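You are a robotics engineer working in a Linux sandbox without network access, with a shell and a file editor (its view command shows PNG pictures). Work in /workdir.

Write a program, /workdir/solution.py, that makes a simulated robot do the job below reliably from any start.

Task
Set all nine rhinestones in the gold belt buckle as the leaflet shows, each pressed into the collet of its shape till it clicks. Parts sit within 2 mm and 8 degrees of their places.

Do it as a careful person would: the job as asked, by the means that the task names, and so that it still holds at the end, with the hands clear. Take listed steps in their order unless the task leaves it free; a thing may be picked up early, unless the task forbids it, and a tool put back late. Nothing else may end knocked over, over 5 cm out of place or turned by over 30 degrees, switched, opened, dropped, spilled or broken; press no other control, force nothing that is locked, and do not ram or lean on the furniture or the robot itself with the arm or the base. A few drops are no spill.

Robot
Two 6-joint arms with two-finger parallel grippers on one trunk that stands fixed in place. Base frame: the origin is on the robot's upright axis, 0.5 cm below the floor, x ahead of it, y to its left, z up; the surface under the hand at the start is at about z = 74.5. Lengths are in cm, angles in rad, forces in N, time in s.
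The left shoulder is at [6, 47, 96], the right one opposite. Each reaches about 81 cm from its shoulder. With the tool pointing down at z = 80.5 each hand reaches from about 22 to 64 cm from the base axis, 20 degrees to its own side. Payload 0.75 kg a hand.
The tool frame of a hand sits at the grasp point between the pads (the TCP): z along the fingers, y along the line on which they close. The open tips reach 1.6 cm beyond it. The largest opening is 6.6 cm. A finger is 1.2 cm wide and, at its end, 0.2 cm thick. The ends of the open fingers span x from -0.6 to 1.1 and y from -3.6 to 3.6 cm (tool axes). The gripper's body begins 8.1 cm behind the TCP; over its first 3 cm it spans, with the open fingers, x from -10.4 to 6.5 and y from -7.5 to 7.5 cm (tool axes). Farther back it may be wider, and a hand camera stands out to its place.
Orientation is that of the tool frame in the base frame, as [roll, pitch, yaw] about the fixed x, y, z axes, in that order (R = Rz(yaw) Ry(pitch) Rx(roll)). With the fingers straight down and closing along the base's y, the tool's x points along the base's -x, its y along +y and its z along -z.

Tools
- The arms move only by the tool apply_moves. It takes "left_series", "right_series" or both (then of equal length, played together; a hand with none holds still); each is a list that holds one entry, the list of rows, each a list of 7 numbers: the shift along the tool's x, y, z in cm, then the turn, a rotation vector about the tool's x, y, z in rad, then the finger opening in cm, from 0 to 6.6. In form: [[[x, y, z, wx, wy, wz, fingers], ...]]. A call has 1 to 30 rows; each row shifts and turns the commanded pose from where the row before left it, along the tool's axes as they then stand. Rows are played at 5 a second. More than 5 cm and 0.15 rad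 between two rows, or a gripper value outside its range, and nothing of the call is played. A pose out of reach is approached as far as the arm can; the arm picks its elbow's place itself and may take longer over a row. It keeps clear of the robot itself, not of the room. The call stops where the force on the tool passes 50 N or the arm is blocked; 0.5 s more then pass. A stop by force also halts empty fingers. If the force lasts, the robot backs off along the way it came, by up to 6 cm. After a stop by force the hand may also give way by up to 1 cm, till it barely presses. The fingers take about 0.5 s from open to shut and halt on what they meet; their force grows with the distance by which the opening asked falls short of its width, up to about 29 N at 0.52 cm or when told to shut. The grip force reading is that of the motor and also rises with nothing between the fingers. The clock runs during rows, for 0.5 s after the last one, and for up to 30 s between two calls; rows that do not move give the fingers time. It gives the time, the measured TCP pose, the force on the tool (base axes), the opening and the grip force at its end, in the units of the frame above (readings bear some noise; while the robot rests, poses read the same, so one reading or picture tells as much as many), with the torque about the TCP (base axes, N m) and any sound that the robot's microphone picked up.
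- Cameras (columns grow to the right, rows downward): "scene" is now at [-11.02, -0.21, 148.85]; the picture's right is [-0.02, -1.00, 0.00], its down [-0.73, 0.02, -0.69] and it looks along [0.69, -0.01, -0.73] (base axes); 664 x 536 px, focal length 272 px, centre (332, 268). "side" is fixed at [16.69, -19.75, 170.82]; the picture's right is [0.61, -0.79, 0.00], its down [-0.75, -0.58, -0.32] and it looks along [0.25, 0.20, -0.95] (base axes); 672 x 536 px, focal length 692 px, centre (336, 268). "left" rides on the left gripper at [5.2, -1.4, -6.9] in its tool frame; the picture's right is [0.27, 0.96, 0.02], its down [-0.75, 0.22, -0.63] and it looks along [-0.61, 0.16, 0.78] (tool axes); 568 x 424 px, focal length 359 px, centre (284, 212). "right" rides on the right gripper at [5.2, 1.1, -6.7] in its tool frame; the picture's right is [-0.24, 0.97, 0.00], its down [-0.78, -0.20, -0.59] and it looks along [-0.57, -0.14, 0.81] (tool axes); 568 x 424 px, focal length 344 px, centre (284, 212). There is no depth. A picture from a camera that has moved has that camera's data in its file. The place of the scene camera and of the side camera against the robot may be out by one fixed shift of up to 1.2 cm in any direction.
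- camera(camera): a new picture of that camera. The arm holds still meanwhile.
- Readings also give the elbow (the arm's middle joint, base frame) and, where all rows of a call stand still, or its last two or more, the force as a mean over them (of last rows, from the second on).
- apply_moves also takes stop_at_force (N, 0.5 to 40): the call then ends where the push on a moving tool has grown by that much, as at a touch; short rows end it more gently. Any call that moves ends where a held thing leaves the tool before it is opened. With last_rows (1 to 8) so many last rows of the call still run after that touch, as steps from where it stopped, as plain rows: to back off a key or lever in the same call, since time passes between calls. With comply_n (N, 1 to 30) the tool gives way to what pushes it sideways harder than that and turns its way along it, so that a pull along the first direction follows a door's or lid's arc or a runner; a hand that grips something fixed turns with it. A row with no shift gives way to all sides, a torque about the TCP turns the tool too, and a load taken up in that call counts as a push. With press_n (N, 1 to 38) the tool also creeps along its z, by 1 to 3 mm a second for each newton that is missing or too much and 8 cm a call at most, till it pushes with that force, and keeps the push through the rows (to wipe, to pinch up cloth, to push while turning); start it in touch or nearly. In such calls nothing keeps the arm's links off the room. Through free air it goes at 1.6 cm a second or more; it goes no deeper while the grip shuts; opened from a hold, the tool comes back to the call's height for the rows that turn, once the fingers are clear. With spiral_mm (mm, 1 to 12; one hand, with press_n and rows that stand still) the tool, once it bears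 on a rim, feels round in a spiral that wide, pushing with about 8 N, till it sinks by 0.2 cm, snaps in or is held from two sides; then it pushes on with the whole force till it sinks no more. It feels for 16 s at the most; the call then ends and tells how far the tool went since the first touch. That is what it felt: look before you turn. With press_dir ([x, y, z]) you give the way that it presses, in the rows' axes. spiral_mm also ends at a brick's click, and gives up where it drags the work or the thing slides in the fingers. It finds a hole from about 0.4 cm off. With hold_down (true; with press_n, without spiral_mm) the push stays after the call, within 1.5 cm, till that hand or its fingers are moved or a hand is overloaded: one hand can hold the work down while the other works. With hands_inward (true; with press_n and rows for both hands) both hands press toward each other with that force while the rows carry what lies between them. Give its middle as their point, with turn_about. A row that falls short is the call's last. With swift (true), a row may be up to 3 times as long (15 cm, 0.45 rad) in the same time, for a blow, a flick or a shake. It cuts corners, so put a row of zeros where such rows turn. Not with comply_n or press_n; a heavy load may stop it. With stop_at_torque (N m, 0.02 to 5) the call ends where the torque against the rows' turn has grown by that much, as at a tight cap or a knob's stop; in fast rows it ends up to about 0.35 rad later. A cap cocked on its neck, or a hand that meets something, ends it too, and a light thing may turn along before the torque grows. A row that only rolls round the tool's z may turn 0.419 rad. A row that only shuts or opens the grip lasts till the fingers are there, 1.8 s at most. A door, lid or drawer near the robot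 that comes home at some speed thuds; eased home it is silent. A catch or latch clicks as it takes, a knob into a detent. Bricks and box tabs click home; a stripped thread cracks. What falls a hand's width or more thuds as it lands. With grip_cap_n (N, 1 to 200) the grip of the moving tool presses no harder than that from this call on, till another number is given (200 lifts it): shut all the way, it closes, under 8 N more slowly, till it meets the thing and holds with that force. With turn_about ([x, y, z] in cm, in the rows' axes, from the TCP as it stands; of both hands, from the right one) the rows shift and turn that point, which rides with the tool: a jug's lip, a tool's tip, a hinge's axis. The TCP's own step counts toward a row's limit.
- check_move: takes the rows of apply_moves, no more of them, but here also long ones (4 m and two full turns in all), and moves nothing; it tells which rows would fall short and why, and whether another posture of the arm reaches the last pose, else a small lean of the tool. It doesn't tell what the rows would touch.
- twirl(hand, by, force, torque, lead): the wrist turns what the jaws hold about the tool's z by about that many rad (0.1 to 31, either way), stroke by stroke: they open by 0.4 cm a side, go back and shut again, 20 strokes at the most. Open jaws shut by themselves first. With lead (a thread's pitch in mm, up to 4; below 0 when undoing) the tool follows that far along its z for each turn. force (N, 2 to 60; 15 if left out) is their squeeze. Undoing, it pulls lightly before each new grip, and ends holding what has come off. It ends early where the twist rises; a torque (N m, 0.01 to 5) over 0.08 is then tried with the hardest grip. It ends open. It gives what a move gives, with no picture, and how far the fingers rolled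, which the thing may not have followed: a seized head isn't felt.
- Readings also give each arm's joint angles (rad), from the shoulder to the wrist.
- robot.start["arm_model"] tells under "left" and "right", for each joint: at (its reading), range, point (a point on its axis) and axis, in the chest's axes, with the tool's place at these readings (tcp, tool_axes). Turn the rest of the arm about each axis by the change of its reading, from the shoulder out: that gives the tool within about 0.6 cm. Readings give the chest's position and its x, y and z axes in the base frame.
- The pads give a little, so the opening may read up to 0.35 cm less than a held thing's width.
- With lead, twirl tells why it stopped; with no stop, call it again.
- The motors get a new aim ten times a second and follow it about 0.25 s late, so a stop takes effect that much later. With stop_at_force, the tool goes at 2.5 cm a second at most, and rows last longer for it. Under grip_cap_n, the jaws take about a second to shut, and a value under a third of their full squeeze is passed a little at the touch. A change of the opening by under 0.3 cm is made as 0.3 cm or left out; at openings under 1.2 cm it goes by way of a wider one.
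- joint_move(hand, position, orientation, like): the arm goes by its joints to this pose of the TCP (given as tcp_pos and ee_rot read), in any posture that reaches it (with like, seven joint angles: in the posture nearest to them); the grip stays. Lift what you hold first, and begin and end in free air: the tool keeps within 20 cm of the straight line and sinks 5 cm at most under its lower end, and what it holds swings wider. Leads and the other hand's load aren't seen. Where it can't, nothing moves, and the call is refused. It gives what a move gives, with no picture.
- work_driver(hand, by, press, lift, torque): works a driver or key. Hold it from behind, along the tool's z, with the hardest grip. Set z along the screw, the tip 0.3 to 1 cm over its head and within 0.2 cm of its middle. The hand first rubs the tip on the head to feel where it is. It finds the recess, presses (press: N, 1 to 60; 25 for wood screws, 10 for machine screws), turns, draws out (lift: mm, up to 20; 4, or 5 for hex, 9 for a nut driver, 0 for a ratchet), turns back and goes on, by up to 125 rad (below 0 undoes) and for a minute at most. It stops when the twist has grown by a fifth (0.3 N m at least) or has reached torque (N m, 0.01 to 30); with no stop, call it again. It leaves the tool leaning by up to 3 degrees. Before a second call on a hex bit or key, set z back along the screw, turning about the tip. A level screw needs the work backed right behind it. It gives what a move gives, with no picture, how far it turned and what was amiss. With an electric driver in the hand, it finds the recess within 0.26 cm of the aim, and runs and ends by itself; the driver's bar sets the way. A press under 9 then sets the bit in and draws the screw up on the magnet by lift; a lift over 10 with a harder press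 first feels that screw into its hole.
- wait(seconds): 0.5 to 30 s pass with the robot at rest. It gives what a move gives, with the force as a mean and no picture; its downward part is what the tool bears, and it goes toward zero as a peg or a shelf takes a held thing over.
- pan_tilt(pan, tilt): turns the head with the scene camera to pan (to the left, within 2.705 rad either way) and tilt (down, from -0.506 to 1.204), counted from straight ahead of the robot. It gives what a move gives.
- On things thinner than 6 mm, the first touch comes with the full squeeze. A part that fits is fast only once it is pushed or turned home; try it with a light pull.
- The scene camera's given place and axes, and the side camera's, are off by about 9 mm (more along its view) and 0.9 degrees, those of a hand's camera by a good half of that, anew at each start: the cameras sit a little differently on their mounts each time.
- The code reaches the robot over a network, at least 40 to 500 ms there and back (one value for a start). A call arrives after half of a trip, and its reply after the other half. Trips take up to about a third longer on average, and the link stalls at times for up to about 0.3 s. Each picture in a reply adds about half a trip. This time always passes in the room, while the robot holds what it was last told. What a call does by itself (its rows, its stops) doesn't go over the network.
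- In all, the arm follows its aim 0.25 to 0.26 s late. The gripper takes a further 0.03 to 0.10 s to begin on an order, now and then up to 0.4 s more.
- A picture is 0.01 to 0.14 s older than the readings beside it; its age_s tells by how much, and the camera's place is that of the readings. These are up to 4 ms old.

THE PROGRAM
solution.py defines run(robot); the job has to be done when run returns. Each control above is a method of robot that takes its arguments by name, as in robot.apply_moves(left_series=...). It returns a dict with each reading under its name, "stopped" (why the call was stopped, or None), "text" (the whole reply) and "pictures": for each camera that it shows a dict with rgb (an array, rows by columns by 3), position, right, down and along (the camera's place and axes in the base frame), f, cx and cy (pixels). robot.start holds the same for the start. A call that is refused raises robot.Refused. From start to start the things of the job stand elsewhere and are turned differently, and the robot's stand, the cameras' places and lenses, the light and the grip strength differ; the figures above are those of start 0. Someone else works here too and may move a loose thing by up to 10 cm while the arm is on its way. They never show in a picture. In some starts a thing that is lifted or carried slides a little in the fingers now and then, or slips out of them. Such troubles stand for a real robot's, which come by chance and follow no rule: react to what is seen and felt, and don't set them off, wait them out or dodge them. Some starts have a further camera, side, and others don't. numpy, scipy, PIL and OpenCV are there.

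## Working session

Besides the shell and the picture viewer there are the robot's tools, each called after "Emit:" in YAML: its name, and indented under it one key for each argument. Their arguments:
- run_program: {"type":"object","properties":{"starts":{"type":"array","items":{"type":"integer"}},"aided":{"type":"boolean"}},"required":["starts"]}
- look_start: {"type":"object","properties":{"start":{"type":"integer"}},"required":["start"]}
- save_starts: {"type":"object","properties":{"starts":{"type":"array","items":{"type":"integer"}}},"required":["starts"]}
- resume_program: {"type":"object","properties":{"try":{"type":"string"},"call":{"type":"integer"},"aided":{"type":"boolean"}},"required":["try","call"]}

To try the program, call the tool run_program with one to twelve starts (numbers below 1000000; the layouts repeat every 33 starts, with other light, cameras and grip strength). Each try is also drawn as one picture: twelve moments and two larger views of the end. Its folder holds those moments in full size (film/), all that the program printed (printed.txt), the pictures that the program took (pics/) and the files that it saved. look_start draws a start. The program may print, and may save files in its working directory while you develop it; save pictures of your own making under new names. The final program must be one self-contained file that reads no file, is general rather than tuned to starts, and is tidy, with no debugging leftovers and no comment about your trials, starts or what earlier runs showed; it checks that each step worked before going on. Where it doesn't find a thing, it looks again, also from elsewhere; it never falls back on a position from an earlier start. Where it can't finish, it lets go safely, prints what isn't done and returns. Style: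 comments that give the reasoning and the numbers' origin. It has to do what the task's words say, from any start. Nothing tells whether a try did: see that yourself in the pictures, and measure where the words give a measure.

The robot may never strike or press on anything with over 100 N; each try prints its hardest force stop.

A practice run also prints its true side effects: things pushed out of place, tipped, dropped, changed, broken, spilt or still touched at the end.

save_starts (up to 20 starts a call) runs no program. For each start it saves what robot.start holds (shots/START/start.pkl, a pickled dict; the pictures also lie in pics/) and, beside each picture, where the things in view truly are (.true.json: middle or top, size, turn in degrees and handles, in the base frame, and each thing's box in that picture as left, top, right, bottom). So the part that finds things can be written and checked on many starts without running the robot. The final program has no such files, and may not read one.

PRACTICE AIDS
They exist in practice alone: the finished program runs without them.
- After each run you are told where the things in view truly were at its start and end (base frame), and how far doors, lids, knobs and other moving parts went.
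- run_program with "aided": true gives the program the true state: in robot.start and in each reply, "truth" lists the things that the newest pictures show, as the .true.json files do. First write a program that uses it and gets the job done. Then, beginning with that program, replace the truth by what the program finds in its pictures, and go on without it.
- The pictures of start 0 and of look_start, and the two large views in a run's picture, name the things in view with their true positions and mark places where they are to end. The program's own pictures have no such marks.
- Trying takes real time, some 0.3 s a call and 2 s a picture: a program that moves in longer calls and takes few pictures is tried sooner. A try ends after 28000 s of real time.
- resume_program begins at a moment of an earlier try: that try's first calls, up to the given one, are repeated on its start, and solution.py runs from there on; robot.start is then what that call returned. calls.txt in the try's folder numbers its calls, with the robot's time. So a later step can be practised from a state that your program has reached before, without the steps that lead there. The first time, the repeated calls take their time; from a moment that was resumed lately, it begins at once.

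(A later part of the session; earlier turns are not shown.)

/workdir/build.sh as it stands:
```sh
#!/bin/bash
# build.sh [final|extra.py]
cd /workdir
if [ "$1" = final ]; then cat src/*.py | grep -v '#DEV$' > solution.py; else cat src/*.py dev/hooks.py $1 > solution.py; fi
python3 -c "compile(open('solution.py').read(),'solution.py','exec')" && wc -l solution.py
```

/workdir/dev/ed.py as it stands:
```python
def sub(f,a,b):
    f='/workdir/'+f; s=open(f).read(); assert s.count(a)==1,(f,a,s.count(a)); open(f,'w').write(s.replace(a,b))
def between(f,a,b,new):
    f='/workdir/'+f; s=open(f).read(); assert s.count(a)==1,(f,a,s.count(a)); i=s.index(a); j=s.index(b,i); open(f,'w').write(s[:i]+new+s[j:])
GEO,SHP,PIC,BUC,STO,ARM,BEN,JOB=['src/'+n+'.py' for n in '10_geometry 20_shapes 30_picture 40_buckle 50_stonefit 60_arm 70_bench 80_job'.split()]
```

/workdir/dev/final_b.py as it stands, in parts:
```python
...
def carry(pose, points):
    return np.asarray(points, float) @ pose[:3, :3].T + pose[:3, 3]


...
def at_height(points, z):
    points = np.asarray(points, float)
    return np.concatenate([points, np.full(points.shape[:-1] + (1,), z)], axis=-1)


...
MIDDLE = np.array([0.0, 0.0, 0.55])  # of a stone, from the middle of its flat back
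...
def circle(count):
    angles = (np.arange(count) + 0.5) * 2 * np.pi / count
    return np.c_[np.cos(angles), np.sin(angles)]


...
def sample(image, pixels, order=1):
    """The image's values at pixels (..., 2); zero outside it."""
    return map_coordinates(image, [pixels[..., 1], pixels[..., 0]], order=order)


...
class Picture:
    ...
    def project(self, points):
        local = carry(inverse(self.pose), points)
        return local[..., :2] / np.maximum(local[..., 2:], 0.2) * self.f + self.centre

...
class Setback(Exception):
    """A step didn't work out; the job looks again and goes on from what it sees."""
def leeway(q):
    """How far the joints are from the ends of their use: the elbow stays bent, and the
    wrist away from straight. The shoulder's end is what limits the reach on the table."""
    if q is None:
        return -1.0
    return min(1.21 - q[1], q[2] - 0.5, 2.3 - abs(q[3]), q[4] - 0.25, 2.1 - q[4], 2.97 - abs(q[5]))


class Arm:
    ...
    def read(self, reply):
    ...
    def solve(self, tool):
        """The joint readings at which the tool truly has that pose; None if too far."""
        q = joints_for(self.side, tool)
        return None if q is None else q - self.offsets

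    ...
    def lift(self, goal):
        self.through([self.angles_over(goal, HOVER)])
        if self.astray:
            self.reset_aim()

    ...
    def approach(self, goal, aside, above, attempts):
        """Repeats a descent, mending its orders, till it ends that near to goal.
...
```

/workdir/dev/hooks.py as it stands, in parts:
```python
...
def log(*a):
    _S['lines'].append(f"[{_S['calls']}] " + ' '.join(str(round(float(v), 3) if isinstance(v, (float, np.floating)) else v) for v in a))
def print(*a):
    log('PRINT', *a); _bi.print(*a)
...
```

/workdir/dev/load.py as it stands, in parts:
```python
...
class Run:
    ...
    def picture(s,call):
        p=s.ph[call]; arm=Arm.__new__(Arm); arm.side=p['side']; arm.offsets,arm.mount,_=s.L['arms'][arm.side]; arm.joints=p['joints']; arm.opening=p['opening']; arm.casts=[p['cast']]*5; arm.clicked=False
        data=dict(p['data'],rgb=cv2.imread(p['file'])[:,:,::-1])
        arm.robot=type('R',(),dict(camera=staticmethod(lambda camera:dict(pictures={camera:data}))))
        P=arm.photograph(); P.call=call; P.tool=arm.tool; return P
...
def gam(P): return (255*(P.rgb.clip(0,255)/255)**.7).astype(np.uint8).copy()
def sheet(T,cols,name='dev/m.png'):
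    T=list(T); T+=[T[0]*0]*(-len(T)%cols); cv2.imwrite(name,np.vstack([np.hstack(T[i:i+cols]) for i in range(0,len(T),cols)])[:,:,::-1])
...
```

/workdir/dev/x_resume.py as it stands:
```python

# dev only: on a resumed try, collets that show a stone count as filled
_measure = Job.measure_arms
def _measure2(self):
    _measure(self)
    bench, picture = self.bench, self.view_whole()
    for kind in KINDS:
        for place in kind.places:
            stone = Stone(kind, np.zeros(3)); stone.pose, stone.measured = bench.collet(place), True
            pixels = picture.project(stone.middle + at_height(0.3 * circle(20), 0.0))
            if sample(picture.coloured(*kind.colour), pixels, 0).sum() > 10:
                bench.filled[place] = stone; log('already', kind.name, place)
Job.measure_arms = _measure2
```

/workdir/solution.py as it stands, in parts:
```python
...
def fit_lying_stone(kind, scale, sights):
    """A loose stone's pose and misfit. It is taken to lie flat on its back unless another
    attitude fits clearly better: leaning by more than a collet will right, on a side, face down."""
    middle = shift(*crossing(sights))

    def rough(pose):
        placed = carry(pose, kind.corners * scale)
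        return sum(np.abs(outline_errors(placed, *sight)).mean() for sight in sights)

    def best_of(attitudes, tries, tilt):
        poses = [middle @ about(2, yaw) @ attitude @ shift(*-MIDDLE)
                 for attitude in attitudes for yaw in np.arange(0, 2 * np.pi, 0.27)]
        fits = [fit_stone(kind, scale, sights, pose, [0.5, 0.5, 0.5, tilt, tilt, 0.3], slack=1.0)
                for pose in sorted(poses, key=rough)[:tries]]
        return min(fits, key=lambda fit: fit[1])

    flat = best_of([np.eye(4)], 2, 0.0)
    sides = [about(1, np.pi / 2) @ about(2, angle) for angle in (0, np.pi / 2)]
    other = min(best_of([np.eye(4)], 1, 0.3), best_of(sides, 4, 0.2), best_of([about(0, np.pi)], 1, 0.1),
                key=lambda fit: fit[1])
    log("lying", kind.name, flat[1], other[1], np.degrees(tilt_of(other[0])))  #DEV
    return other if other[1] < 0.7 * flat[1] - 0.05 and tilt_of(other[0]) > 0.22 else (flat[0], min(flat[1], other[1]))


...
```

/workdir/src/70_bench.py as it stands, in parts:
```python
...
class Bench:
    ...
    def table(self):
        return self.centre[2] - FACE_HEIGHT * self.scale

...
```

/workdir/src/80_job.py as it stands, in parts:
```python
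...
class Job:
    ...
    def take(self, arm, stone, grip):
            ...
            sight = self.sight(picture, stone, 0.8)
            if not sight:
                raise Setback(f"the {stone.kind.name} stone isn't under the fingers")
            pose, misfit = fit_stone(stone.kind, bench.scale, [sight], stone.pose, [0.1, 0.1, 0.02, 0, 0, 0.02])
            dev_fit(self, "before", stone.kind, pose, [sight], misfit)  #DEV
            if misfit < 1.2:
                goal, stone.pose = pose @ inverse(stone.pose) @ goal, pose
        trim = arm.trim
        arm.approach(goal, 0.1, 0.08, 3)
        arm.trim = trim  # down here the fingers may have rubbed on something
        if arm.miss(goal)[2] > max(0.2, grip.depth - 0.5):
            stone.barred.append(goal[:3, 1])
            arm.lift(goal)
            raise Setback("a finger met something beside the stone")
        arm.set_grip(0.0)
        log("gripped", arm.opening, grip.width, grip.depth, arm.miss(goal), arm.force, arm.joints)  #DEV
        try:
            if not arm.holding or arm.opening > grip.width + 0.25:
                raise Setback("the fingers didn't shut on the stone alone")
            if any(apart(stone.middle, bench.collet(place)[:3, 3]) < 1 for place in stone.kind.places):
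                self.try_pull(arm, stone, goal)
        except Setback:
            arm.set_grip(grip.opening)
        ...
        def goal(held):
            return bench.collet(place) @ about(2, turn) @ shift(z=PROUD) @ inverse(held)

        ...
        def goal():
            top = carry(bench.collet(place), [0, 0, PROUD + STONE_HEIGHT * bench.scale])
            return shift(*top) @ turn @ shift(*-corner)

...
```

View /workdir/dev/m.png

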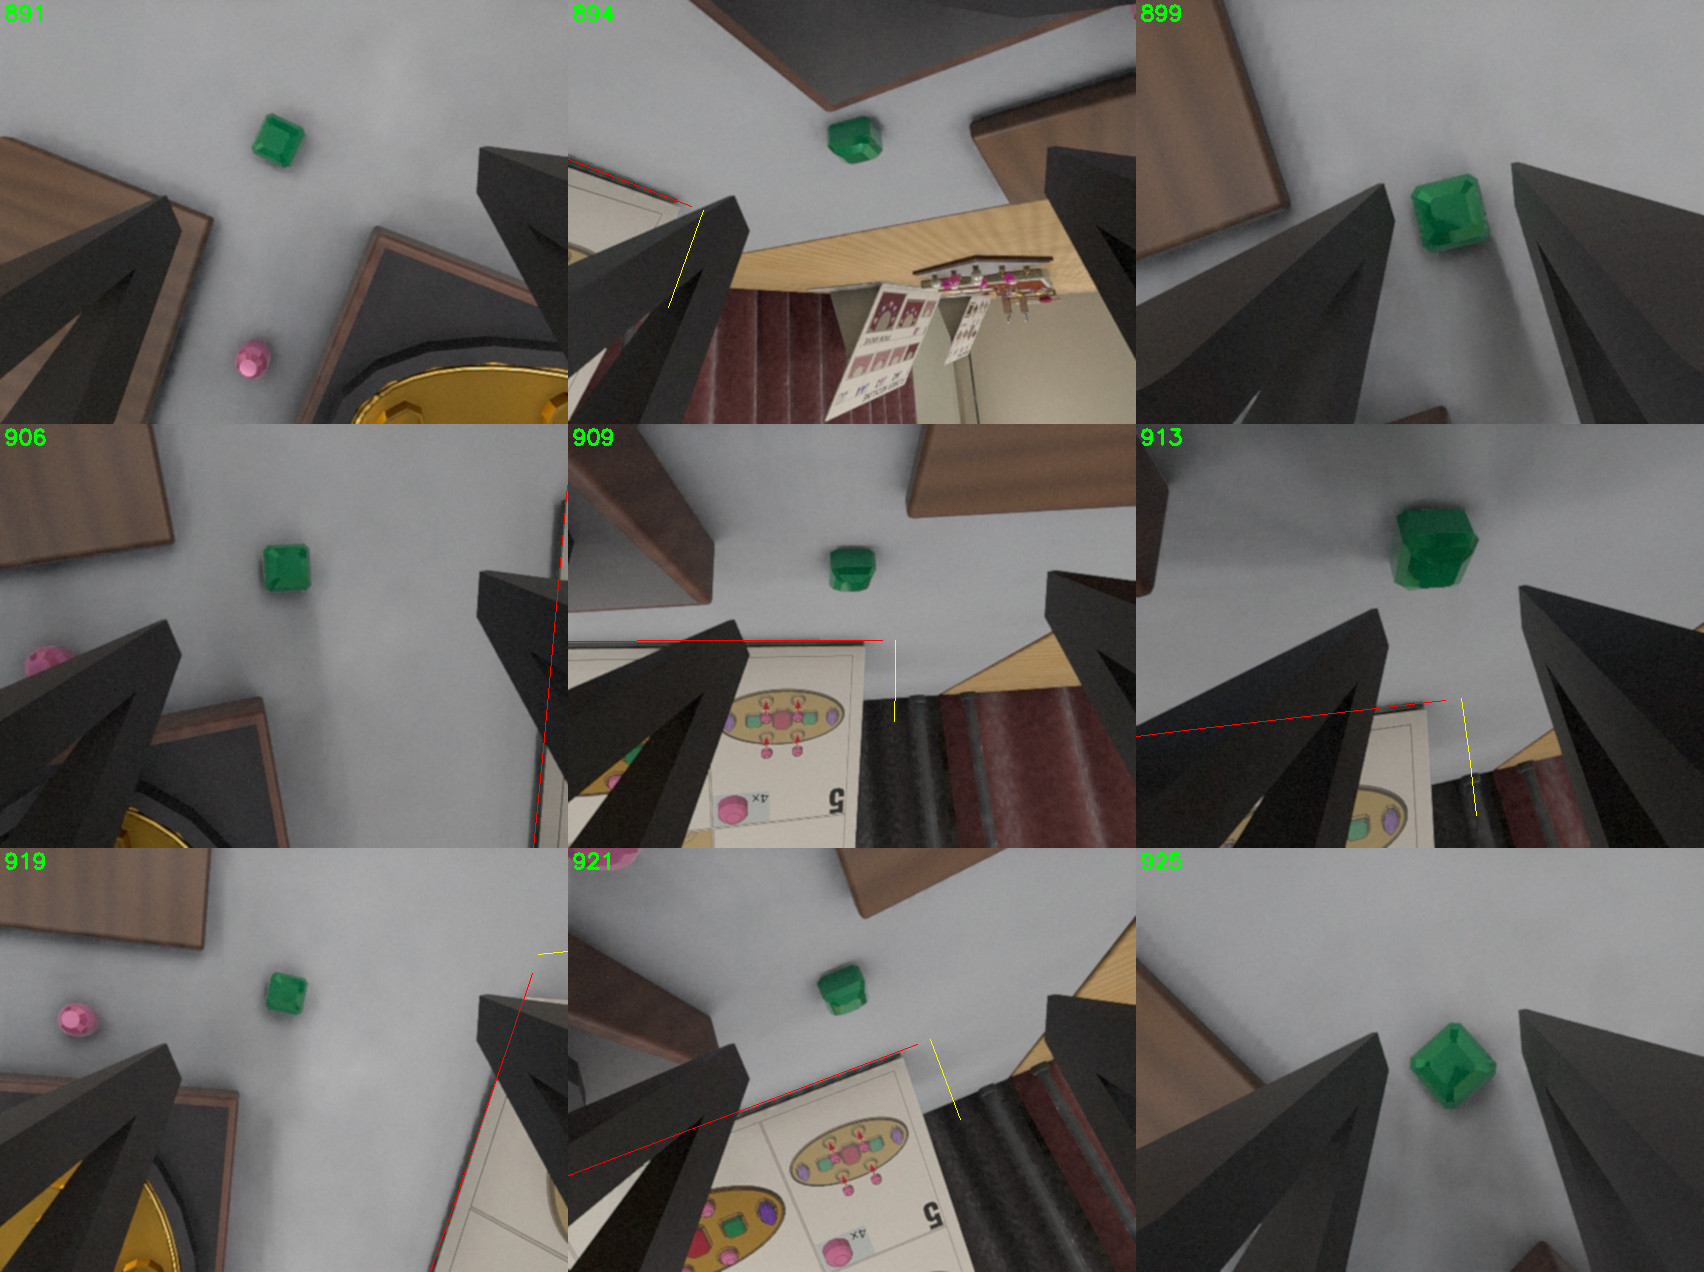

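```bash
cd /workdir && cat src/60_arm.py | sed -n 1,260p
```

```text
# ---------------------------------------------------------------------------
# An arm. Its joints are soft and have friction, so each order is the wanted
# angle plus what the joint will trail by (from orders against readings).
# ---------------------------------------------------------------------------

FRICTION = np.array([0.005, 0.014, 0.007, 0.006, 0.006, 0.005])
STIFFNESS = np.array([100.0, 220.0, 170.0, 60.0, 80.0, 30.0])  # N m per rad
JOINT_ENDS = np.array([[-3.04, -1.8, 0.33, -3.04, 0.1, -3.04], [3.04, 1.218, 3.1, 3.04, 2.19, 3.04]])
OPEN = 6.6
HOVER = 3.5  # the height from which a hand comes down to its work
MOUNT_SPREAD = [0.4] * 3 + [0.01] * 3  # the stated errors of a hand camera's place
JOINT_SPREAD = [0.02] * 3 + [0.05] * 3  # of a joint's zero: the tool is 2 to 6 degrees off in all


class Setback(Exception):
    """A step didn't work out; the job looks again and goes on from what it sees."""


def leeway(q):
    """How far the joints are from the ends of their use: the elbow stays bent, and the
    wrist away from straight. The shoulder's end is what limits the reach on the table."""
    if q is None:
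        return -1.0
    return min(1.21 - q[1], q[2] - 0.5, 2.3 - abs(q[3]), q[4] - 0.25, 2.1 - q[4], 2.97 - abs(q[5]))


class Arm:
    def __init__(self, robot, side):
        self.robot, self.side = robot, side
        self.clicked = False  # a stone's click was heard since this was last cleared
        self.pops = []  # where the fingers were when a stone was heard to come loose
        self.offsets = np.zeros(6)  # true joint angles minus read ones
        self.read(robot.start)
        self.aim = forward(side, self.joints)  # the pose last ordered
        self.astray = False  # after a stop, the aim is known only to a centimetre or two
        self.grip = OPEN  # the opening last ordered
        self.trim = np.array([0, 0.005, -0.007, 0, 0, 0])  # what descents need besides; it is learnt as they go
        self.casts = []
        self.given_mount = inverse(self.aim) @ Picture(robot.camera(camera=side)["pictures"][side], 1).pose
        self.mount = self.given_mount
        self.parked = False

    def read(self, reply):
        pose = shift(*reply[self.side + "_tcp_pos"])
        pose[:3, :3] = Rotation.from_euler("xyz", reply[self.side + "_ee_rot"]).as_matrix()
        self.joints = joints_for(self.side, pose)
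        self.opening = reply[self.side + "_opening"]
        self.force = np.array(reply.get(self.side + "_mean force", reply[self.side + "_contact_force"]))
        self.reply = reply
        self.listen(reply)
        dev_read(self, reply)  #DEV

    def listen(self, reply):
        self.clicked |= "snap" in str(reply.get("heard"))
        if "pop" in str(reply.get("heard")):
            self.pops.append(carry(self.tool, TIP))

    def tool_at(self, q):
        return forward(self.side, q + self.offsets)

    @property
    def tool(self):
        return self.tool_at(self.joints)

    def solve(self, tool):
        """The joint readings at which the tool truly has that pose; None if too far."""
        q = joints_for(self.side, tool)
        return None if q is None else q - self.offsets

    def sag(self, q):
        """The part of the arm's weight that its motors don't make up for."""
        wrist = carry(forward(self.side, q), [0, 0, -HAND])
        return np.array([0, -0.027 * apart(wrist, SHOULDER[self.side]) / 55, -0.006, 0, -0.002, 0])

    def rows_to(self, goal):
        """Rows from the last order to goal. The robot rounds them, so the same
        rounding is made here, and what it leaves over goes into the next row."""
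        way = as_vector(inverse(self.aim) @ goal)
        rows = []
        for left in range(1 + int(max(np.linalg.norm(way[:3]) / 4.9, np.linalg.norm(way[3:]) / 0.145)), 0, -1):
            step = as_vector(inverse(self.aim) @ goal) / left
            step = np.r_[step[:3].round(2), step[3:].round(3)]
            self.aim = self.aim @ as_pose(step)
            rows.append([*step.tolist(), round(float(self.grip), 2)])
        return rows

    def send(self, rows, **options):
        """Plays rows; tells why they were stopped, if they were."""
        for first in range(0, len(rows), 30):
            try:
                self.read(self.robot.apply_moves(**{self.side + "_series": [rows[first:first + 30]]}, **options))
                stopped = self.reply["stopped"]
            except self.robot.Refused as refusal:
                stopped = str(refusal)
            if stopped:
                self.aim, self.astray = forward(self.side, self.joints), True
                return stopped
        return None

    def order(self, angles):
        """Orders joint angles, one set a row, and lets the arm come to rest."""
        poses = [forward(self.side, np.clip(q + self.sag(q), *JOINT_ENDS)) for q in [*angles, angles[-1], angles[-1]]]
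        stopped = self.send([row for pose in poses for row in self.rows_to(pose)])
        dev_order(self, angles)  #DEV
        if stopped:
            self.send(self.rows_to(shift(z=7) @ self.aim))
            self.reset_aim()
            raise Setback(f"the {self.side} arm stopped: {stopped}")

    def reset_aim(self):
        """Rows only add to the robot's aim; a joint move, in free air, sets it, so it is known again."""
        try:
            self.read(self.robot.joint_move(
                hand=self.side, position=self.aim[:3, 3].tolist(), like=self.reply[self.side + "_joint angles"],
                orientation=Rotation.from_matrix(self.aim[:3, :3]).as_euler("xyz").tolist()))
            self.astray = False
        except self.robot.Refused as refusal:
            print(f"The {self.side} arm goes on from the aim that it has: {refusal}")

    def between(self, a, b):
        """Joint angles from a to b, at 2.5 cm and 0.12 rad a row: gentle on a held stone."""
        way = np.linalg.norm((self.tool_at(a) - self.tool_at(b))[:3, 3])
        return np.linspace(a, b, 2 + int(max(way / 2.5, np.linalg.norm(b - a) / 0.12)))[1:]

    def through(self, corners):
        """Moves through sets of joint angles, pausing at each, as the arm follows 0.25 s late."""
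        angles = []
        for a, b in zip([self.joints, *corners], corners):
            if np.abs(b - a).max() > 0.015:
                leg = self.between(a, b) + FRICTION * np.clip((b - a) / 0.004, -1, 1)
                angles += [*leg, leg[-1]]
        if angles:
            self.order(angles)

        self.grip = opening
        self.send([[0, 0, 0, 0, 0, 0, round(float(opening), 2)]] * 4)  # the fingers may start 0.5 s late

    @property
    def holding(self):
        return self.grip == 0 and self.opening > 0.7

    def over(self, goal, height):
        """The tool pose with the fingertips straight over their place at goal. The hand
        swings about the tips on the way, 2 degrees a cm, so that every joint slides one
        way all through a descent: then friction holds each back alike every time."""
        tip = carry(goal, TIP)
        frame = shift(*tip) @ about(2, np.arctan2(*(tip - SHOULDER[self.side])[1::-1]))
        return frame @ as_pose(np.array([0, 0, 1, 0.02, -0.025, 0]) * height) @ inverse(frame) @ goal

    def angles_over(self, goal, height):
        q = self.solve(self.over(goal, height))
        if leeway(q) < -0.1:
            raise Setback("the place is out of reach")
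        return q

    def drag(self, goal):
        return FRICTION * np.sign(self.angles_over(goal, 0) - self.angles_over(goal, 1))

    def descend(self, goal, heights):
        """Goes down through heights over goal; first up, if the hand is under the first."""
        line = [self.angles_over(goal, height) + self.trim for height in heights]
        angles = [q + self.drag(goal) for q in line]
        if self.miss(goal)[2] < heights[0] - 0.5:
            angles = [line[0] - self.drag(goal)] * 3 + angles
        self.order(angles)

    def lift(self, goal):
        self.through([self.angles_over(goal, HOVER)])
        if self.astray:
            self.reset_aim()

    def ease_up(self, goal, height):
        """Rises from goal by just that height, however far a load makes the hand trail."""
        level = self.miss(goal)[2] + height
        for ordered in height + np.arange(0.1, 1.6, 0.15):
            self.order([self.angles_over(goal, ordered) - self.drag(goal)])
            if self.miss(goal)[2] > level:
                return

    def miss(self, goal):
        return carry(self.tool, TIP) - carry(goal, TIP)

    def approach(self, goal, aside, above, attempts):
        """Repeats a descent, mending its orders, till it ends that near to goal.
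        Tells whether the way was free: in the air, friction reads as 4 N at most."""
        trim = self.trim
        for attempt in range(attempts):
            self.descend(goal, [1.5, 1.0, 0.5, 0.0])
            miss = self.miss(goal)
            log("  settle", attempt, miss, (self.trim * 1000).round(), self.force[2])  #DEV
            if miss[2] > 0.2 and self.force[2] > 7:
                self.trim = trim
                return False
            if np.hypot(*miss[:2]) < aside * (1 + 0.15 * attempt) and abs(miss[2]) < above:
                break
            # Descents scatter by 0.04 cm, so a small miss is mended only by half.
            gain = 0.9 if np.linalg.norm(miss) > 0.15 else 0.5
            self.trim = np.clip(self.trim + gain * (self.angles_over(goal, 0) - self.joints), -0.025, 0.025)
        return True

    def settle(self, goal, aside, above):
        """Comes to rest at a goal in the air."""
        if not self.approach(goal, aside, above, 6):
            self.lift(goal)
            raise Setback(f"the {self.side} hand met something on its way down")

    def land(self, goal, height, aside):
        """Settles at height over goal and goes on to 0.1 cm under it: a touch of about 1 N.
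        A joint that sticks on this last bit throws the fingers aside; then it is done anew."""
        above = shift(z=height) @ goal
        for allowance in (0.06, 0.08, 0.1):
            self.settle(above, aside, 0.1)
            self.descend(above, np.linspace(0, -height - 0.1, 4)[1:])
            log("  touch", self.miss(goal), self.force[2])  #DEV
            if np.hypot(*self.miss(goal)[:2]) < aside + allowance:
                return

    def put_down(self, level):
        """Lowers the fingers right where they are, till they touch or reach level."""
        self.send(self.rows_to(shift(z=level - carry(self.tool, TIP)[2]) @ self.aim), stop_at_force=8)

    def torques(self, point, force):
        """The joint torques (N m) with which the hand exerts force at point."""
        local = carry(inverse(self.tool), point)
        moved = np.array([carry(self.tool_at(self.joints + turn), local) for turn in 1e-4 * np.eye(6)])
        return (moved - point) @ force / 1e-4 / 100

    def press(self, goal, corner):
        """Having landed at goal, presses straight down with a corner of the fingers, a little harder at
        a time, till a click is heard or the arm's 50 N stop is near. A lower order alone would push
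        sideways as hard as down, so each joint is wound up by its own share of the load."""
        slack = self.joints + self.drag(goal) / 2 + self.trim
        per_newton = self.torques(carry(self.tool, corner), [0, 0, -1]) / STIFFNESS
        for force in [*range(5, 32, 3), *range(32, 50, 2)]:
            self.order([slack + force * per_newton])
            log("  press", force, self.force, carry(self.tool, corner) - carry(goal, corner))  #DEV
            slid = apart(carry(self.tool, corner), carry(goal, corner)) > 0.5
            if self.clicked or slid or np.linalg.norm(self.force) > 43:
                break
        self.order([slack + share * force * per_newton for share in (0.6, 0.3, 0.0)])

    def photograph(self):
        reply = self.robot.camera(camera=self.side)
        self.listen(reply)
        data = reply["pictures"][self.side]
        self.casts.append(colour_cast(data["rgb"]))
        picture = Picture(data, np.median(self.casts, axis=0).astype(np.float32))
        picture.pose = self.tool @ self.mount
        for sign in (-1, 1):
            picture.hide(carry(self.tool, finger(self.opening, sign)))
        dev_photo(self, picture, data)  #DEV
        return picture


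def calibrate(arms, views, buckle):
    """Finds the joints' zeros and the cameras' mounts with which all views agree on one
    level buckle, and sets them. views: [(arm, joint readings, the pose of a buckle of
    scale 1 in the camera's axes)]. Gives the buckle's pose and scale."""
    spread = np.array((JOINT_SPREAD + MOUNT_SPREAD) * len(arms) + [3, 3, 3, 0.1, 0.03])
```

```bash
cd /workdir && cat > dev/t43.py <<'E'
import glob,pickle,numpy as np,os
np.set_printoptions(precision=3,suppress=True,linewidth=200)
for d in sorted(glob.glob('runs/0[123][0-9]_*')):
    try: L=pickle.load(open(d+'/log.pkl','rb')); O=L['orders']
    except Exception: continue
    if d<'runs/016': continue
    O=[o for o in O if np.atleast_2d(o[2])[-1][1]>1.185 or o[3][1]>1.17]
    if O:
        o=max(O,key=lambda o:o[3][1]); print(d[5:],len(O),o[0],o[1],np.atleast_2d(o[2])[-1],o[3],o[4])
s=pickle.load(open('shots/24/start.pkl','rb')); print([j['range'] for j in s['arm_model']['right']['joints']] if 'joints' in s['arm_model']['right'] else s['arm_model']['right'])
E
python3 dev/t43.py; sed -n 238,276p src/70_bench.py
```

```text
016_start16 15 418 right [0.687 1.228 0.656 0.195 0.698 0.221] [0.683 1.208 0.671 0.189 0.69  0.224] [-5.46 -5.38  1.83]
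016_start3 59 355 right [ 0.707  1.247  0.712 -0.293  0.361 -1.801] [ 0.701  1.227  0.718 -0.296  0.364 -1.795] [-4.68 -5.03  3.83]
016_start7 13 861 right [ 0.803  1.254  0.6   -0.551  1.526 -0.299] [ 0.797  1.22   0.621 -0.543  1.517 -0.295] [-5.85 -6.13  2.65]
016_start8 3 681 right [ 0.566  1.197  0.657  0.774  1.197 -1.534] [ 0.561  1.18   0.658  0.768  1.205 -1.531] [-7.86 -5.61  2.38]
018_start10 3 160 left [-0.688  1.231  0.678 -0.092  0.602 -0.256] [-0.693  1.212  0.693 -0.09   0.599 -0.26 ] [-6.27  4.94  1.62]
018_start16 2 357 right [0.696 1.232 0.649 0.148 0.692 0.271] [0.689 1.209 0.669 0.155 0.685 0.258] [-6.48 -5.54  2.36]
018_start3 3 328 right [0.657 1.227 0.731 0.453 0.512 2.965] [0.654 1.21  0.74  0.446 0.513 2.965] [-5.64 -4.57  2.1 ]
018_start4 10 196 right [0.736 1.221 0.583 0.499 1.039 2.132] [0.73  1.206 0.578 0.495 1.045 2.132] [-6.03 -5.54  2.22]
020_start17 8 320 left [-1.002  1.231  0.56   0.626  1.011  1.937] [-1.008  1.211  0.571  0.623  1.008  1.939] [-5.44  7.44  2.65]
020_start19 9 105 left [-0.801  1.247  0.507 -0.384  1.02  -2.36 ] [-0.808  1.234  0.508 -0.376  1.024 -2.357] [-3.62  3.44  1.09]
020_start36 3 332 right [ 0.69   1.231  0.688  0.214  0.539 -0.008] [ 0.683  1.213  0.698  0.224  0.542 -0.023] [-5.89 -4.99  2.1 ]
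021_start17 5 145 left [-0.692  1.219  0.567  0.33   1.189 -1.147] [-0.696  1.203  0.572  0.328  1.186 -1.153] [-6.09  4.75  1.54]
021_start37 69 193 right [0.734 1.218 0.593 0.514 1.032 2.111] [0.727 1.199 0.604 0.519 1.031 2.101] [-6.09 -6.17  2.11]
021_start39 11 427 right [ 0.714  1.224  0.584 -0.247  1.065 -2.337] [ 0.707  1.197  0.614 -0.245  1.052 -2.329] [-6.12 -5.35  1.43]
021_start42 1 500 right [0.905 1.19  0.671 0.257 0.747 2.554] [0.9   1.17  0.685 0.26  0.748 2.549] [-5.06 -6.87  1.62]
021_start43 3 164 left [-0.686  1.226  0.684 -0.105  0.595 -0.218] [-0.691  1.208  0.701 -0.098  0.589 -0.225] [-6.36  4.96  2.08]
021_start49 4 352 right [0.677 1.239 0.638 0.246 0.707 0.158] [0.673 1.218 0.655 0.244 0.706 0.152] [-7.12 -5.82  1.8 ]
021_start69 5 288 right [ 0.677  1.23   0.695  0.301  0.545 -0.017] [ 0.672  1.218  0.692  0.296  0.554 -0.016] [-5.33 -4.69  1.75]
022_start1 1 489 right [ 0.767  1.198  0.658 -0.283  1.033 -2.41 ] [ 0.76   1.182  0.657 -0.274  1.034 -2.425] [-5.64 -5.89  2.44]
022_start18 4 308 right [0.785 1.189 0.754 0.11  1.207 2.614] [0.779 1.083 0.696 0.122 1.186 2.611] [ 4.79  4.05 36.8 ]
022_start37 2 246 right [0.74  1.181 0.669 0.529 0.994 2.087] [0.728 1.175 0.654 0.528 1.001 2.085] [-5.95 -5.52  1.65]
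022_start39 10 635 right [0.504 1.218 0.656 0.495 1.031 1.911] [0.498 1.202 0.666 0.5   1.025 1.911] [-4.88 -3.1   1.45]
023_start13 3 268 left [-0.787  1.187  0.762 -0.203  1.228 -2.052] [-0.788  1.083  0.716 -0.23   1.207 -2.055] [ 1.84 -2.49 39.05]
023_start37 5 279 right [0.734 1.208 0.614 0.514 1.021 2.114] [0.728 1.194 0.616 0.522 1.025 2.105] [-3.77 -3.62  1.45]
024_start37 18 227 right [0.733 1.201 0.618 0.532 1.019 2.098] [0.727 1.186 0.624 0.528 1.02  2.094] [-5.54 -4.79  1.62]
024_start7 5 371 right [ 0.746  1.244  0.563 -0.393  1.535 -0.4  ] [ 0.742  1.224  0.571 -0.387  1.534 -0.396] [-5.91 -5.38  1.91]
028_start36 6 270 right [0.697 1.231 0.685 0.163 0.533 0.068] [0.692 1.216 0.697 0.164 0.526 0.064] [-5.93 -5.07  1.78]
028_start81 1 540 left [-0.46   1.186  0.695  0.064  0.719  2.948] [-0.468  1.171  0.701  0.075  0.722  2.931] [-7.37  2.83  1.65]
029_start115 9 431 right [0.713 1.227 0.643 0.055 0.706 0.36 ] [0.707 1.209 0.652 0.051 0.705 0.361] [-6.28 -6.12  1.62]
029_start36 4 283 right [0.698 1.229 0.689 0.165 0.532 0.034] [0.691 1.217 0.687 0.158 0.542 0.039] [-5.87 -4.86  1.69]
032_start24 66 1071 right [ 0.737  1.245  0.66  -0.424  0.69   1.435] [ 0.735  1.202  0.671 -0.422  0.687  1.436] [-7.33 -7.27  6.09]
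{'at': [0.89378, 0.2248, 0.0, 1.41476, 0.00209, 1.52402, 0.88715], 'range': [[-3.05433, 3.05433], [-1.81514, 1.22173], [0.0, 0.0], [0.03491, 3.10669], [-3.05433, 3.05433], [-1.8326, 2.19911], [-3.05433, 3.05433]], 'point': [[6.0, -47.0, -4.8], [6.0, -47.0, 0.0], [6.0, -47.0, 0.0], [13.83, -37.26, 27.92], [26.33, -21.71, 26.54], [32.58, -13.94, 25.86], [32.41, -14.1, 15.38]], 'axis': [[0.0, 0.0, 1.0], [-0.7794, 0.6265, 0.0], [0.0, 0.0, 0.0], [-0.7794, 0.6265, 0.0], [0.625, 0.7776, -0.0687], [-0.7793, 0.6266, 0.0021], [-0.0154, -0.0158, -0.9998]], 'slides': [False, False, False, False, False, False, False], 'tcp': [32.28, -14.25, 5.89], 'tool_axes': [[-0.9999, -0.0056, 0.0147], [-0.0058, 0.9999, -0.0157], [-0.0146, -0.0158, -0.9998]]}
        # On the buckle the fingers stay over the collets' walls: shut on one, they would lift it all.
        lowest = max(low[2] + raised, (bench.centre[2] + WALL + 0.17) * bench.on_block(pose[:3, 3]))
        slope = self.width / 2 * abs(np.sin(roll))
        z = max(lowest + slope, z - 0.6)
        self.depth = high[2] - z - slope
        self.tool = shift(*carry(level, [x + along, y, z])) @ turn @ shift(*-low_corner(turn))

    def cost(self, bench, arm, stone):
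        return (strain(bench, arm, self.tool, self.opening, stone)
                + stone.staleness(self.tool) + stone.hindrance(self.tool))


def plan_setting(bench, arms, stone):
    """The cheapest way to take a flat-lying stone by two opposite sides and to put it into
    a free collet with the same grip: (cost, arm, grip, the collet's place, the turn in it)."""
    kind, plans = stone.kind, []
    others = [other.middle for other in bench.loose if other.genuine and other is not stone]
    places = [place for place in bench.free_places(kind)
              if all(apart(other, bench.collet(place)[:3, 3]) > 1.8 for other in others)]
    if not places:
        raise Setback(f"something lies on the {kind.name} stone's collet")

    def taking(arm, angle, lean, turn):
        grip = Grip(bench, kind, stone.pose, yaw_of(stone.pose) + angle + turn + np.pi / 2, lean)
        return grip.cost(bench, arm, stone), turn, grip

    def putting(arm, angle, lean, turn, place):
        pose = bench.collet(place) @ shift(z=PROUD)
        grip = Grip(bench, kind, pose, yaw_of(pose) + angle + turn + np.pi / 2, lean)
        return strain(bench, arm, grip.tool, grip.opening, stone), turn, place

    for arm, (angle, cost, _), lean in itertools.product(arms, kind.faces, np.radians(np.arange(-42, 43, 6))):
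        take, taken, grip = min(taking(arm, angle, lean, turn) for turn in kind.turns)
        put, laid, place = min(putting(arm, angle, lean, turn, place) for turn in kind.turns for place in places)
        # Leaning, a finger lies on the stone with only a corner.
        plans.append((take + put + cost + 3 * (lean - 0.1) ** 2, arm, grip, place, laid - taken))
    return min(plans, key=lambda plan: plan[0])
```

```bash
cd /workdir && grep -h "\] arm " runs/032_start24/log.txt runs/020_start19/log.txt runs/016_start3/log.txt runs/024_start7/log.txt; grep -n "leeway" src/*.py; for f in runs/02[0-9]*/log.txt; do grep -B1 "a finger met" $f | grep settle | sed "s|^|$(basename $(dirname $f)) |"; done | cut -c1-140
```

```text
[33] arm left [-0.001  0.111  0.019 -2.442 -2.265  0.108] [ 5.743 -1.495 -6.38 ]
[61] arm right [ 1.     0.704 -0.694 -5.628  2.074 -2.79 ] [ 4.05   0.933 -5.294]
[31] arm left [ 0.     0.155 -0.167 -0.121 -0.21   0.444] [ 4.918 -1.366 -6.693]
[57] arm right [ 0.331  0.168 -0.466 -0.655  0.587 -2.814] [ 4.13   1.12  -6.089]
[34] arm right [-0.001  0.141  0.016 -0.688  0.615 -0.835] [ 4.963  1.929 -6.944]
[60] arm left [ 2.768 -0.259  0.081 -7.191  1.666  1.276] [ 5.62  -0.544 -6.36 ]
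[32] arm right [-0.001 -0.302  0.277  0.792  1.038 -0.746] [ 5.769  0.723 -6.206]
[57] arm left [-0.319  0.21  -0.355  0.086  1.323  0.278] [ 5.191 -0.186 -6.066]
src/60_arm.py:19:def leeway(q):
src/60_arm.py:153:        if leeway(q) < -0.1:
src/70_bench.py:175:        if min(map(leeway, corners)) > -0.07 and all(
src/70_bench.py:191:            if leeway(q) > 0.07:
src/70_bench.py:210:    room = leeway(arm.solve(tool))
src/70_bench.py:212:        room = min(room, leeway(arm.solve(arm.over(tool, HOVER))) + 0.03)
```

```bash
cd /workdir && python3 - <<'E'
exec(open('dev/ed.py').read())
between(ARM,"def leeway(q):","class Arm:","")
sub(ARM,"""        self.read(robot.start)
""","""        self.shoulder_end = 1.21  # as far as it is used: 0.012 rad short of its range's end
        self.read(robot.start)
""")
sub(ARM,"""    def sag(self, q):
""",'''    def leeway(self, q):
        """How far the joints are from the ends of their use: the elbow stays bent, and the
        wrist away from straight. The shoulder's end is what limits the reach on the table."""
        if q is None:
            return -1.0
        return min(self.shoulder_end - self.offsets[1] - q[1], q[2] - 0.5, 2.3 - abs(q[3]),
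                   q[4] - 0.25, 2.1 - q[4], 2.97 - abs(q[5]))

    def shorten_reach(self):
        """After a descent that ended too high: tells whether the shoulder may have met its end, which its
        zero's error brings nearer by up to 0.04 rad. If so, the shoulder stays short of this angle from now on."""
        angle = self.joints[1] + self.offsets[1]
        if angle > 1.18:
            self.shoulder_end = min(self.shoulder_end, angle) - 0.012
        return angle > 1.18

    def sag(self, q):
''')
sub(ARM,"if leeway(q) < -0.1","if self.leeway(q) < -0.1")
sub(BEN,"min(map(leeway, corners))","min(map(arm.leeway, corners))")
sub(BEN,"if leeway(q) > 0.07","if arm.leeway(q) > 0.07")
sub(BEN,"room = leeway(arm.solve(tool))","room = arm.leeway(arm.solve(tool))")
sub(BEN,"min(room, leeway(arm","min(room, arm.leeway(arm")
sub(JOB,"""        arm.approach(goal, 0.1, 0.08, 3)
""","""        free = arm.approach(goal, 0.1, 0.08, 3)
""")
sub(JOB,"""            stone.barred.append(goal[:3, 1])
            arm.lift(goal)
            raise Setback("a finger met something beside the stone")
""","""            if not (free and arm.shorten_reach()):
                stone.barred.append(goal[:3, 1])
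            arm.lift(goal)
            raise Setback("the fingers didn't get down beside the stone")
""")
E
cat > dev/t44.py <<'E'
exec(open('dev/load.py').read())
R=Run('032_start24'); P=R.picture(63); im=gam(P)
px=P.project(carry(R.buckle,MIDDLE)+at_height(.3*circle(20),0.)); print(sample(P.hue,px,0),sample(P.saturation,px,0))
for q in px: cv2.circle(im,tuple(int(v) for v in q),1,(0,255,0),-1)
sheet([im],1)
E
python3 dev/t44.py
```

```text
[357.052 355.456 354.375 352.956 353.344   5.732  27.405  24.095  16.366  10.887  18.012  26.589  30.986  29.53   28.524  24.162   6.214 356.212 354.412 353.617] [0.354 0.528 0.664 0.729 0.576 0.199 0.128 0.127 0.153 0.174 0.145 0.121 0.119 0.113 0.115 0.119 0.189 0.328 0.386 0.434]
```

View /workdir/dev/m.png

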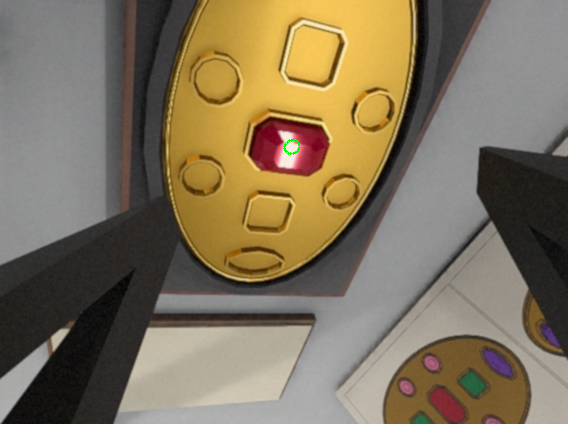

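```bash
cd /workdir && sed -i 's/sample(picture.coloured(\*kind.colour), pixels, 0).sum() > 10/sample(picture.coloured(*kind.colour), pixels, 0).sum() > sample(picture.gold(), pixels, 0).sum()/' dev/x_resume.py && ./build.sh dev/x_resume.py && sed -i 's/and tilt_of(other\[0\]) > 0.22 else/and 2.6 > tilt_of(other[0]) > 0.22 else/' solution.py && grep -c "2.6 > tilt_of" solution.py
```

```text
1869 solution.py
1
```

Emit:
resume_program:
  try: "030_start24"
  call: 183

```text
start 24: the program ran to its end; ended at 1801 s after 651 calls; force stops 0; side effects: none; picture: runs/033_start24/film.png
truly, at the start (base frame, cm): oblong red rhinestone middle [43.2, 13.1, 75.0], turned -135.0 degrees; square green rhinestone middle [61.9, -3.1, 74.3], turned -18.0 degrees; square green rhinestone middle [40.8, -1.6, 74.3], turned 110.0 degrees; pointed purple rhinestone middle [33.0, -18.4, 74.3], turned 31.0 degrees; pointed purple rhinestone middle [38.2, 5.7, 74.3], turned 40.0 degrees; round pink rhinestone middle [39.4, -22.7, 74.3], turned -42.0 degrees; round pink rhinestone middle [30.9, -13.0, 74.3], turned -43.0 degrees; round pink rhinestone middle [34.4, -10.1, 74.3], turned 60.0 degrees; round pink rhinestone middle [52.5, -3.0, 74.3], turned 8.0 degrees; gold belt buckle middle [50.5, -15.1, 76.4], turned -103.0 degrees; stone board middle [44.2, -33.2, 74.2], turned -103.0 degrees; stone board middle [51.0, 6.6, 74.2], turned -104.0 degrees; red barrel bead middle [37.3, -47.7, 75.6], turned -84.0 degrees; gold spacer bead middle [32.5, -48.3, 75.1], turned -84.0 degrees; faceted pink bead middle [27.6, -48.8, 75.4], turned -84.0 degrees
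truly, at the end (base frame, cm): oblong red rhinestone middle [50.4, -15.1, 77.0], turned 76.0 degrees; square green rhinestone middle [51.3, -11.7, 77.0], turned 76.0 degrees; square green rhinestone middle [49.6, -18.5, 77.0], turned 76.0 degrees; pointed purple rhinestone middle [48.9, -21.5, 77.0], turned 76.0 degrees; pointed purple rhinestone middle [52.0, -8.7, 77.0], turned -104.0 degrees; round pink rhinestone middle [54.0, -13.9, 77.0], turned -42.0 degrees; round pink rhinestone middle [53.1, -17.8, 77.0], turned -133.0 degrees; round pink rhinestone middle [46.8, -16.3, 77.0], turned 78.0 degrees; round pink rhinestone middle [47.8, -12.4, 77.0], turned 116.0 degrees; faceted pink bead middle [27.6, -48.8, 75.4], turned -84.0 degrees; gold spacer bead middle [32.5, -48.3, 75.1], turned -84.0 degrees; red barrel bead middle [37.3, -47.7, 75.6], turned -84.0 degrees; round cream bead middle [28.1, -53.9, 75.3], turned -84.0 degrees; gold spacer bead middle [33.0, -53.4, 75.1], turned -84.0 degrees; bead board middle [32.7, -50.8, 74.2], turned -84.0 degrees; faceted blue bead middle [37.9, -52.8, 75.4], turned -84.0 degrees
Setback: there is no view of the place
Setback: the square green stone didn't click
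Setback: the square green stone didn't click
Setback: the square green stone didn't click
Setback: the round pink stone didn't click
```

```bash
cd /workdir && d=$(ls -d runs/*_start24 | tail -1); echo $d; grep "already\|\] arm" $d/log.txt; awk '/advance square green/{p=1} /advance pointed/{p=0} p' $d/log.txt | grep -v "TEXT\|refit\|  TRUE\|noted\|settle\|  press\|fit_buckle\|relay left\|moved in\|touch\|before\|held\|seated\|pressing\|landed" | cut -c1-130
```

```text
runs/033_start24
[31] arm left [-0.     0.23  -0.156 -2.473 -2.167  0.143] [ 5.736 -1.497 -6.442]
[59] arm right [ 1.027  0.729 -0.724 -5.618  2.049 -2.778] [ 4.034  0.933 -5.268]
[61] already oblong red (0, 0)
[85] == advance square green [ 38.579 -12.04   74.466] t 678.6
[91] lying square green 0.558 0.368 177.734
[91] measure square green [ 38.65 -12.02  74.48] tilt 0.0 misfit 0.368
[91] direct 0.234 right (-3.519, 0) lean 0.0
[99] gripped 1.61 1.691 0.943 [0.14  0.168 0.004] [-1.21 -1.67  1.46] [ 0.809  0.712  1.536  0.094  0.856 -2.628]
[108] == advance square green [ 51.159 -12.577  76.993] t 729.2
[112] in collet -0.049 0.053 0.099 0.007 0.882
[136] PRINT Setback: the square green stone didn't click
[136] == advance square green [ 51.139 -12.592  77.101] t 774.4
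[140] in collet 0.042 0.034 0.104 -0.004 0.694
[161] PRINT Setback: the square green stone didn't click
[161] == advance square green [ 51.172 -12.665  77.105] t 811.9
[165] in collet 0.038 -0.007 0.123 0.002 0.653
[185] PRINT Setback: the square green stone didn't click
[185] == advance square green [ 51.092 -12.659  77.124] t 850.2
[189] in collet -0.043 -0.054 0.186 0.003 0.679
[189] relay right [(np.float64(0.2), array([ 6.07,  0.  , -0.  , -0.  ,  0.1 ,  0.89])), (np.float64(0.3), array([ 4.45, -0.  ,  0
[196] gripped 1.61 1.717 1.026 [ 0.025  0.012 -0.021] [-5.26 -3.62  1.05] [ 0.64   0.961  0.936  0.094  1.21  -2.222]
[197]   pulled [-0.065  0.091  0.439] [ 5.38  4.4  -1.6 ] 1.61
[204] == advance square green [61.571 -4.136 74.466] t 892.4
[209] lying square green 0.21 0.248 2.849
[209] measure square green [61.78 -3.98 74.16] tilt 0.0 misfit 0.21
[209] direct 107.107 right (-3.519, 0) lean 42.0
[209] relay right [(np.float64(2.6), array([ 1.12,  0.57, -0.18, -0.07,  0.13,  0.81])), (np.float64(2.5), array([ 0.93,  0.59, -0
[219] gripped 1.82 2.01 0.905 [0.116 0.064 0.143] [-0.21 -0.68  0.79] [0.609 1.189 0.701 0.264 0.631 2.763]
[226] == advance square green [38.597 -9.099 74.241] t 947.6
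[230] lying square green 0.327 0.287 3.448
[230] measure square green [38.62 -9.22 74.2 ] tilt 0.0 misfit 0.287
[230] direct 0.234 right (-3.519, 0) lean 0.0
[238] gripped 1.61 1.691 0.943 [-0.058  0.011 -0.058] [-2.24 -2.72  1.33] [ 0.847  0.785  1.401  0.099  0.922 -0.877]
[249] == advance square green [ 51.153 -12.573  76.949] t 998.1
[253] in collet -0.034 0.079 -0.002 0.002 0.738
[266] CLICK square green (-3.519, 0)
[267] == advance square green [ 39.72  -13.292  74.088] t 1029.5
[271] lying square green 0.644 0.396 177.459
[271] measure square green [ 39.68 -13.35  74.5 ] tilt 0.0 misfit 0.396
[271] FACE DOWN 0.323
[271] relay right [(np.float64(14.6), array([ 1.49,  0.73, -0.01, -0.  ,  0.25,  0.87])), (np.float64(15.4), array([ 4.93,  0.73, 
[278] gripped 1.65 1.769 0.931 [ 0.064  0.042 -0.015] [-2.22 -1.91  1.75] [0.524 0.646 1.981 1.626 0.534 0.872]
[286] == advance square green [ 39.581 -13.202  74.435] t 1075.8
[291] lying square green 1.289 0.411 86.481
[291] measure square green [ 39.52 -13.15  74.4 ] tilt 86.5 misfit 0.411
[291] relay right [(np.float64(1.3), array([ 2.09,  0.49, -0.03,  0.  ,  0.1 ,  0.89])), (np.float64(1.3), array([ 2.09,  0.49, -0
[300] gripped 1.61 1.692 1.463 [-0.005 -0.01  -0.001] [-2.62 -2.16  2.44] [ 0.543  0.735  1.636  0.861  0.854 -2.   ]
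[307] == advance square green [ 39.632 -13.383  74.444] t 1130.3
[311] lying square green 0.388 0.26 177.311
[311] measure square green [ 39.36 -13.07  74.2 ] tilt 0.0 misfit 0.26
[311] direct 0.234 right (3.519, 0) lean 0.0
[319] gripped 1.61 1.691 0.943 [-0.007  0.05  -0.009] [-0.65 -1.01  1.59] [0.771 0.707 1.558 0.099 0.834 2.229]
[331] == advance square green [ 49.552 -19.328  76.916] t 1187.4
[335] in collet -0.028 -0.012 -0.097 0.001 0.987
[349] CLICK square green (3.519, 0)
[352] inspect [-0.027 -0.     0.003 -0.005  0.002 -0.003]
[352]   shows oblong red (0, 0) 0 20
[352]   shows square green (-3.519, 0) 0 20
[352]   shows square green (3.519, 0) 0 20
```

```bash
cd /workdir && ./build.sh final && cp solution.py dev/final_c.py && awk 'length>120' solution.py | wc -l && (python3 -m pyflakes solution.py 2>&1 | head); grep -n "log(\|dev_\|DEV\|open(" solution.py; diff dev/final_b.py solution.py
```

```text
1753 solution.py
0
python3.13: No module named pyflakes
338:        score = 0.3 + (inside - around) / (inside + around + 1) - 2 * np.abs(np.log(size / BUCKLE)).max()
354:    light = np.log(picture.rgb[..., :2].mean(2) + 20)
630,637d629
< def leeway(q):
<     """How far the joints are from the ends of their use: the elbow stays bent, and the
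<     wrist away from straight. The shoulder's end is what limits the reach on the table."""
<     if q is None:
<         return -1.0
<     return min(1.21 - q[1], q[2] - 0.5, 2.3 - abs(q[3]), q[4] - 0.25, 2.1 - q[4], 2.97 - abs(q[5]))
< 
< 
643a636
>         self.shoulder_end = 1.21  # as far as it is used: 0.012 rad short of its range's end
679a673,688
>     def leeway(self, q):
>         """How far the joints are from the ends of their use: the elbow stays bent, and the
>         wrist away from straight. The shoulder's end is what limits the reach on the table."""
>         if q is None:
>             return -1.0
>         return min(self.shoulder_end - self.offsets[1] - q[1], q[2] - 0.5, 2.3 - abs(q[3]),
>                    q[4] - 0.25, 2.1 - q[4], 2.97 - abs(q[5]))
> 
>     def shorten_reach(self):
>         """After a descent that ended too high: tells whether the shoulder may have met its end, which its
>         zero's error brings nearer by up to 0.04 rad. If so, the shoulder stays short of this angle from now on."""
>         angle = self.joints[1] + self.offsets[1]
>         if angle > 1.18:
>             self.shoulder_end = min(self.shoulder_end, angle) - 0.012
>         return angle > 1.18
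> 
762c771
<         if leeway(q) < -0.1:
---
>         if self.leeway(q) < -0.1:
903a913
>         self.insertions = 0  # how often it was put into a collet, less how often it was then taken as face down
1060c1070
<         if min(map(leeway, corners)) > -0.07 and all(
---
>         if min(map(arm.leeway, corners)) > -0.07 and all(
1076c1086
<             if leeway(q) > 0.07:
---
>             if arm.leeway(q) > 0.07:
1095c1105
<     room = leeway(arm.solve(tool))
---
>     room = arm.leeway(arm.solve(tool))
1097c1107
<         room = min(room, leeway(arm.solve(arm.over(tool, HOVER))) + 0.03)
---
>         room = min(room, arm.leeway(arm.solve(arm.over(tool, HOVER))) + 0.03)
1441a1452,1457
>         # Face down, a stone shows nearly the same outlines, but seems to float about 0.3 cm over the
>         # table; on its back, it seldom seems to by 0.2. Each insertion without a click lowers the bar.
>         floating = pose[2, 3] - bench.table
>         if stone.insertions and tilt_of(pose) < 0.1 and 0.28 - 0.1 * stone.insertions < floating < 0.7:
>             stone.insertions -= 1
>             return pose @ shift(z=STONE_HEIGHT * bench.scale - floating) @ about(0, np.pi)
1477c1493
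<         arm.approach(goal, 0.1, 0.08, 3)
---
>         free = arm.approach(goal, 0.1, 0.08, 3)
1480c1496,1497
<             stone.barred.append(goal[:3, 1])
---
>             if not (free and arm.shorten_reach()):
>                 stone.barred.append(goal[:3, 1])
1482c1499
<             raise Setback("a finger met something beside the stone")
---
>             raise Setback("the fingers didn't get down beside the stone")
1587a1605
>             stone.insertions += 1
1662c1680,1682
<         if stone.place is None and tilt_of(stone.pose) < 0.1:
---
>         # One that has twice failed to go in is laid on the table, where it shows best which way up it is.
>         suspect = stone.insertions > 1 and bench.on_block(stone.middle)
>         if stone.place is None and tilt_of(stone.pose) < 0.1 and not suspect:
```

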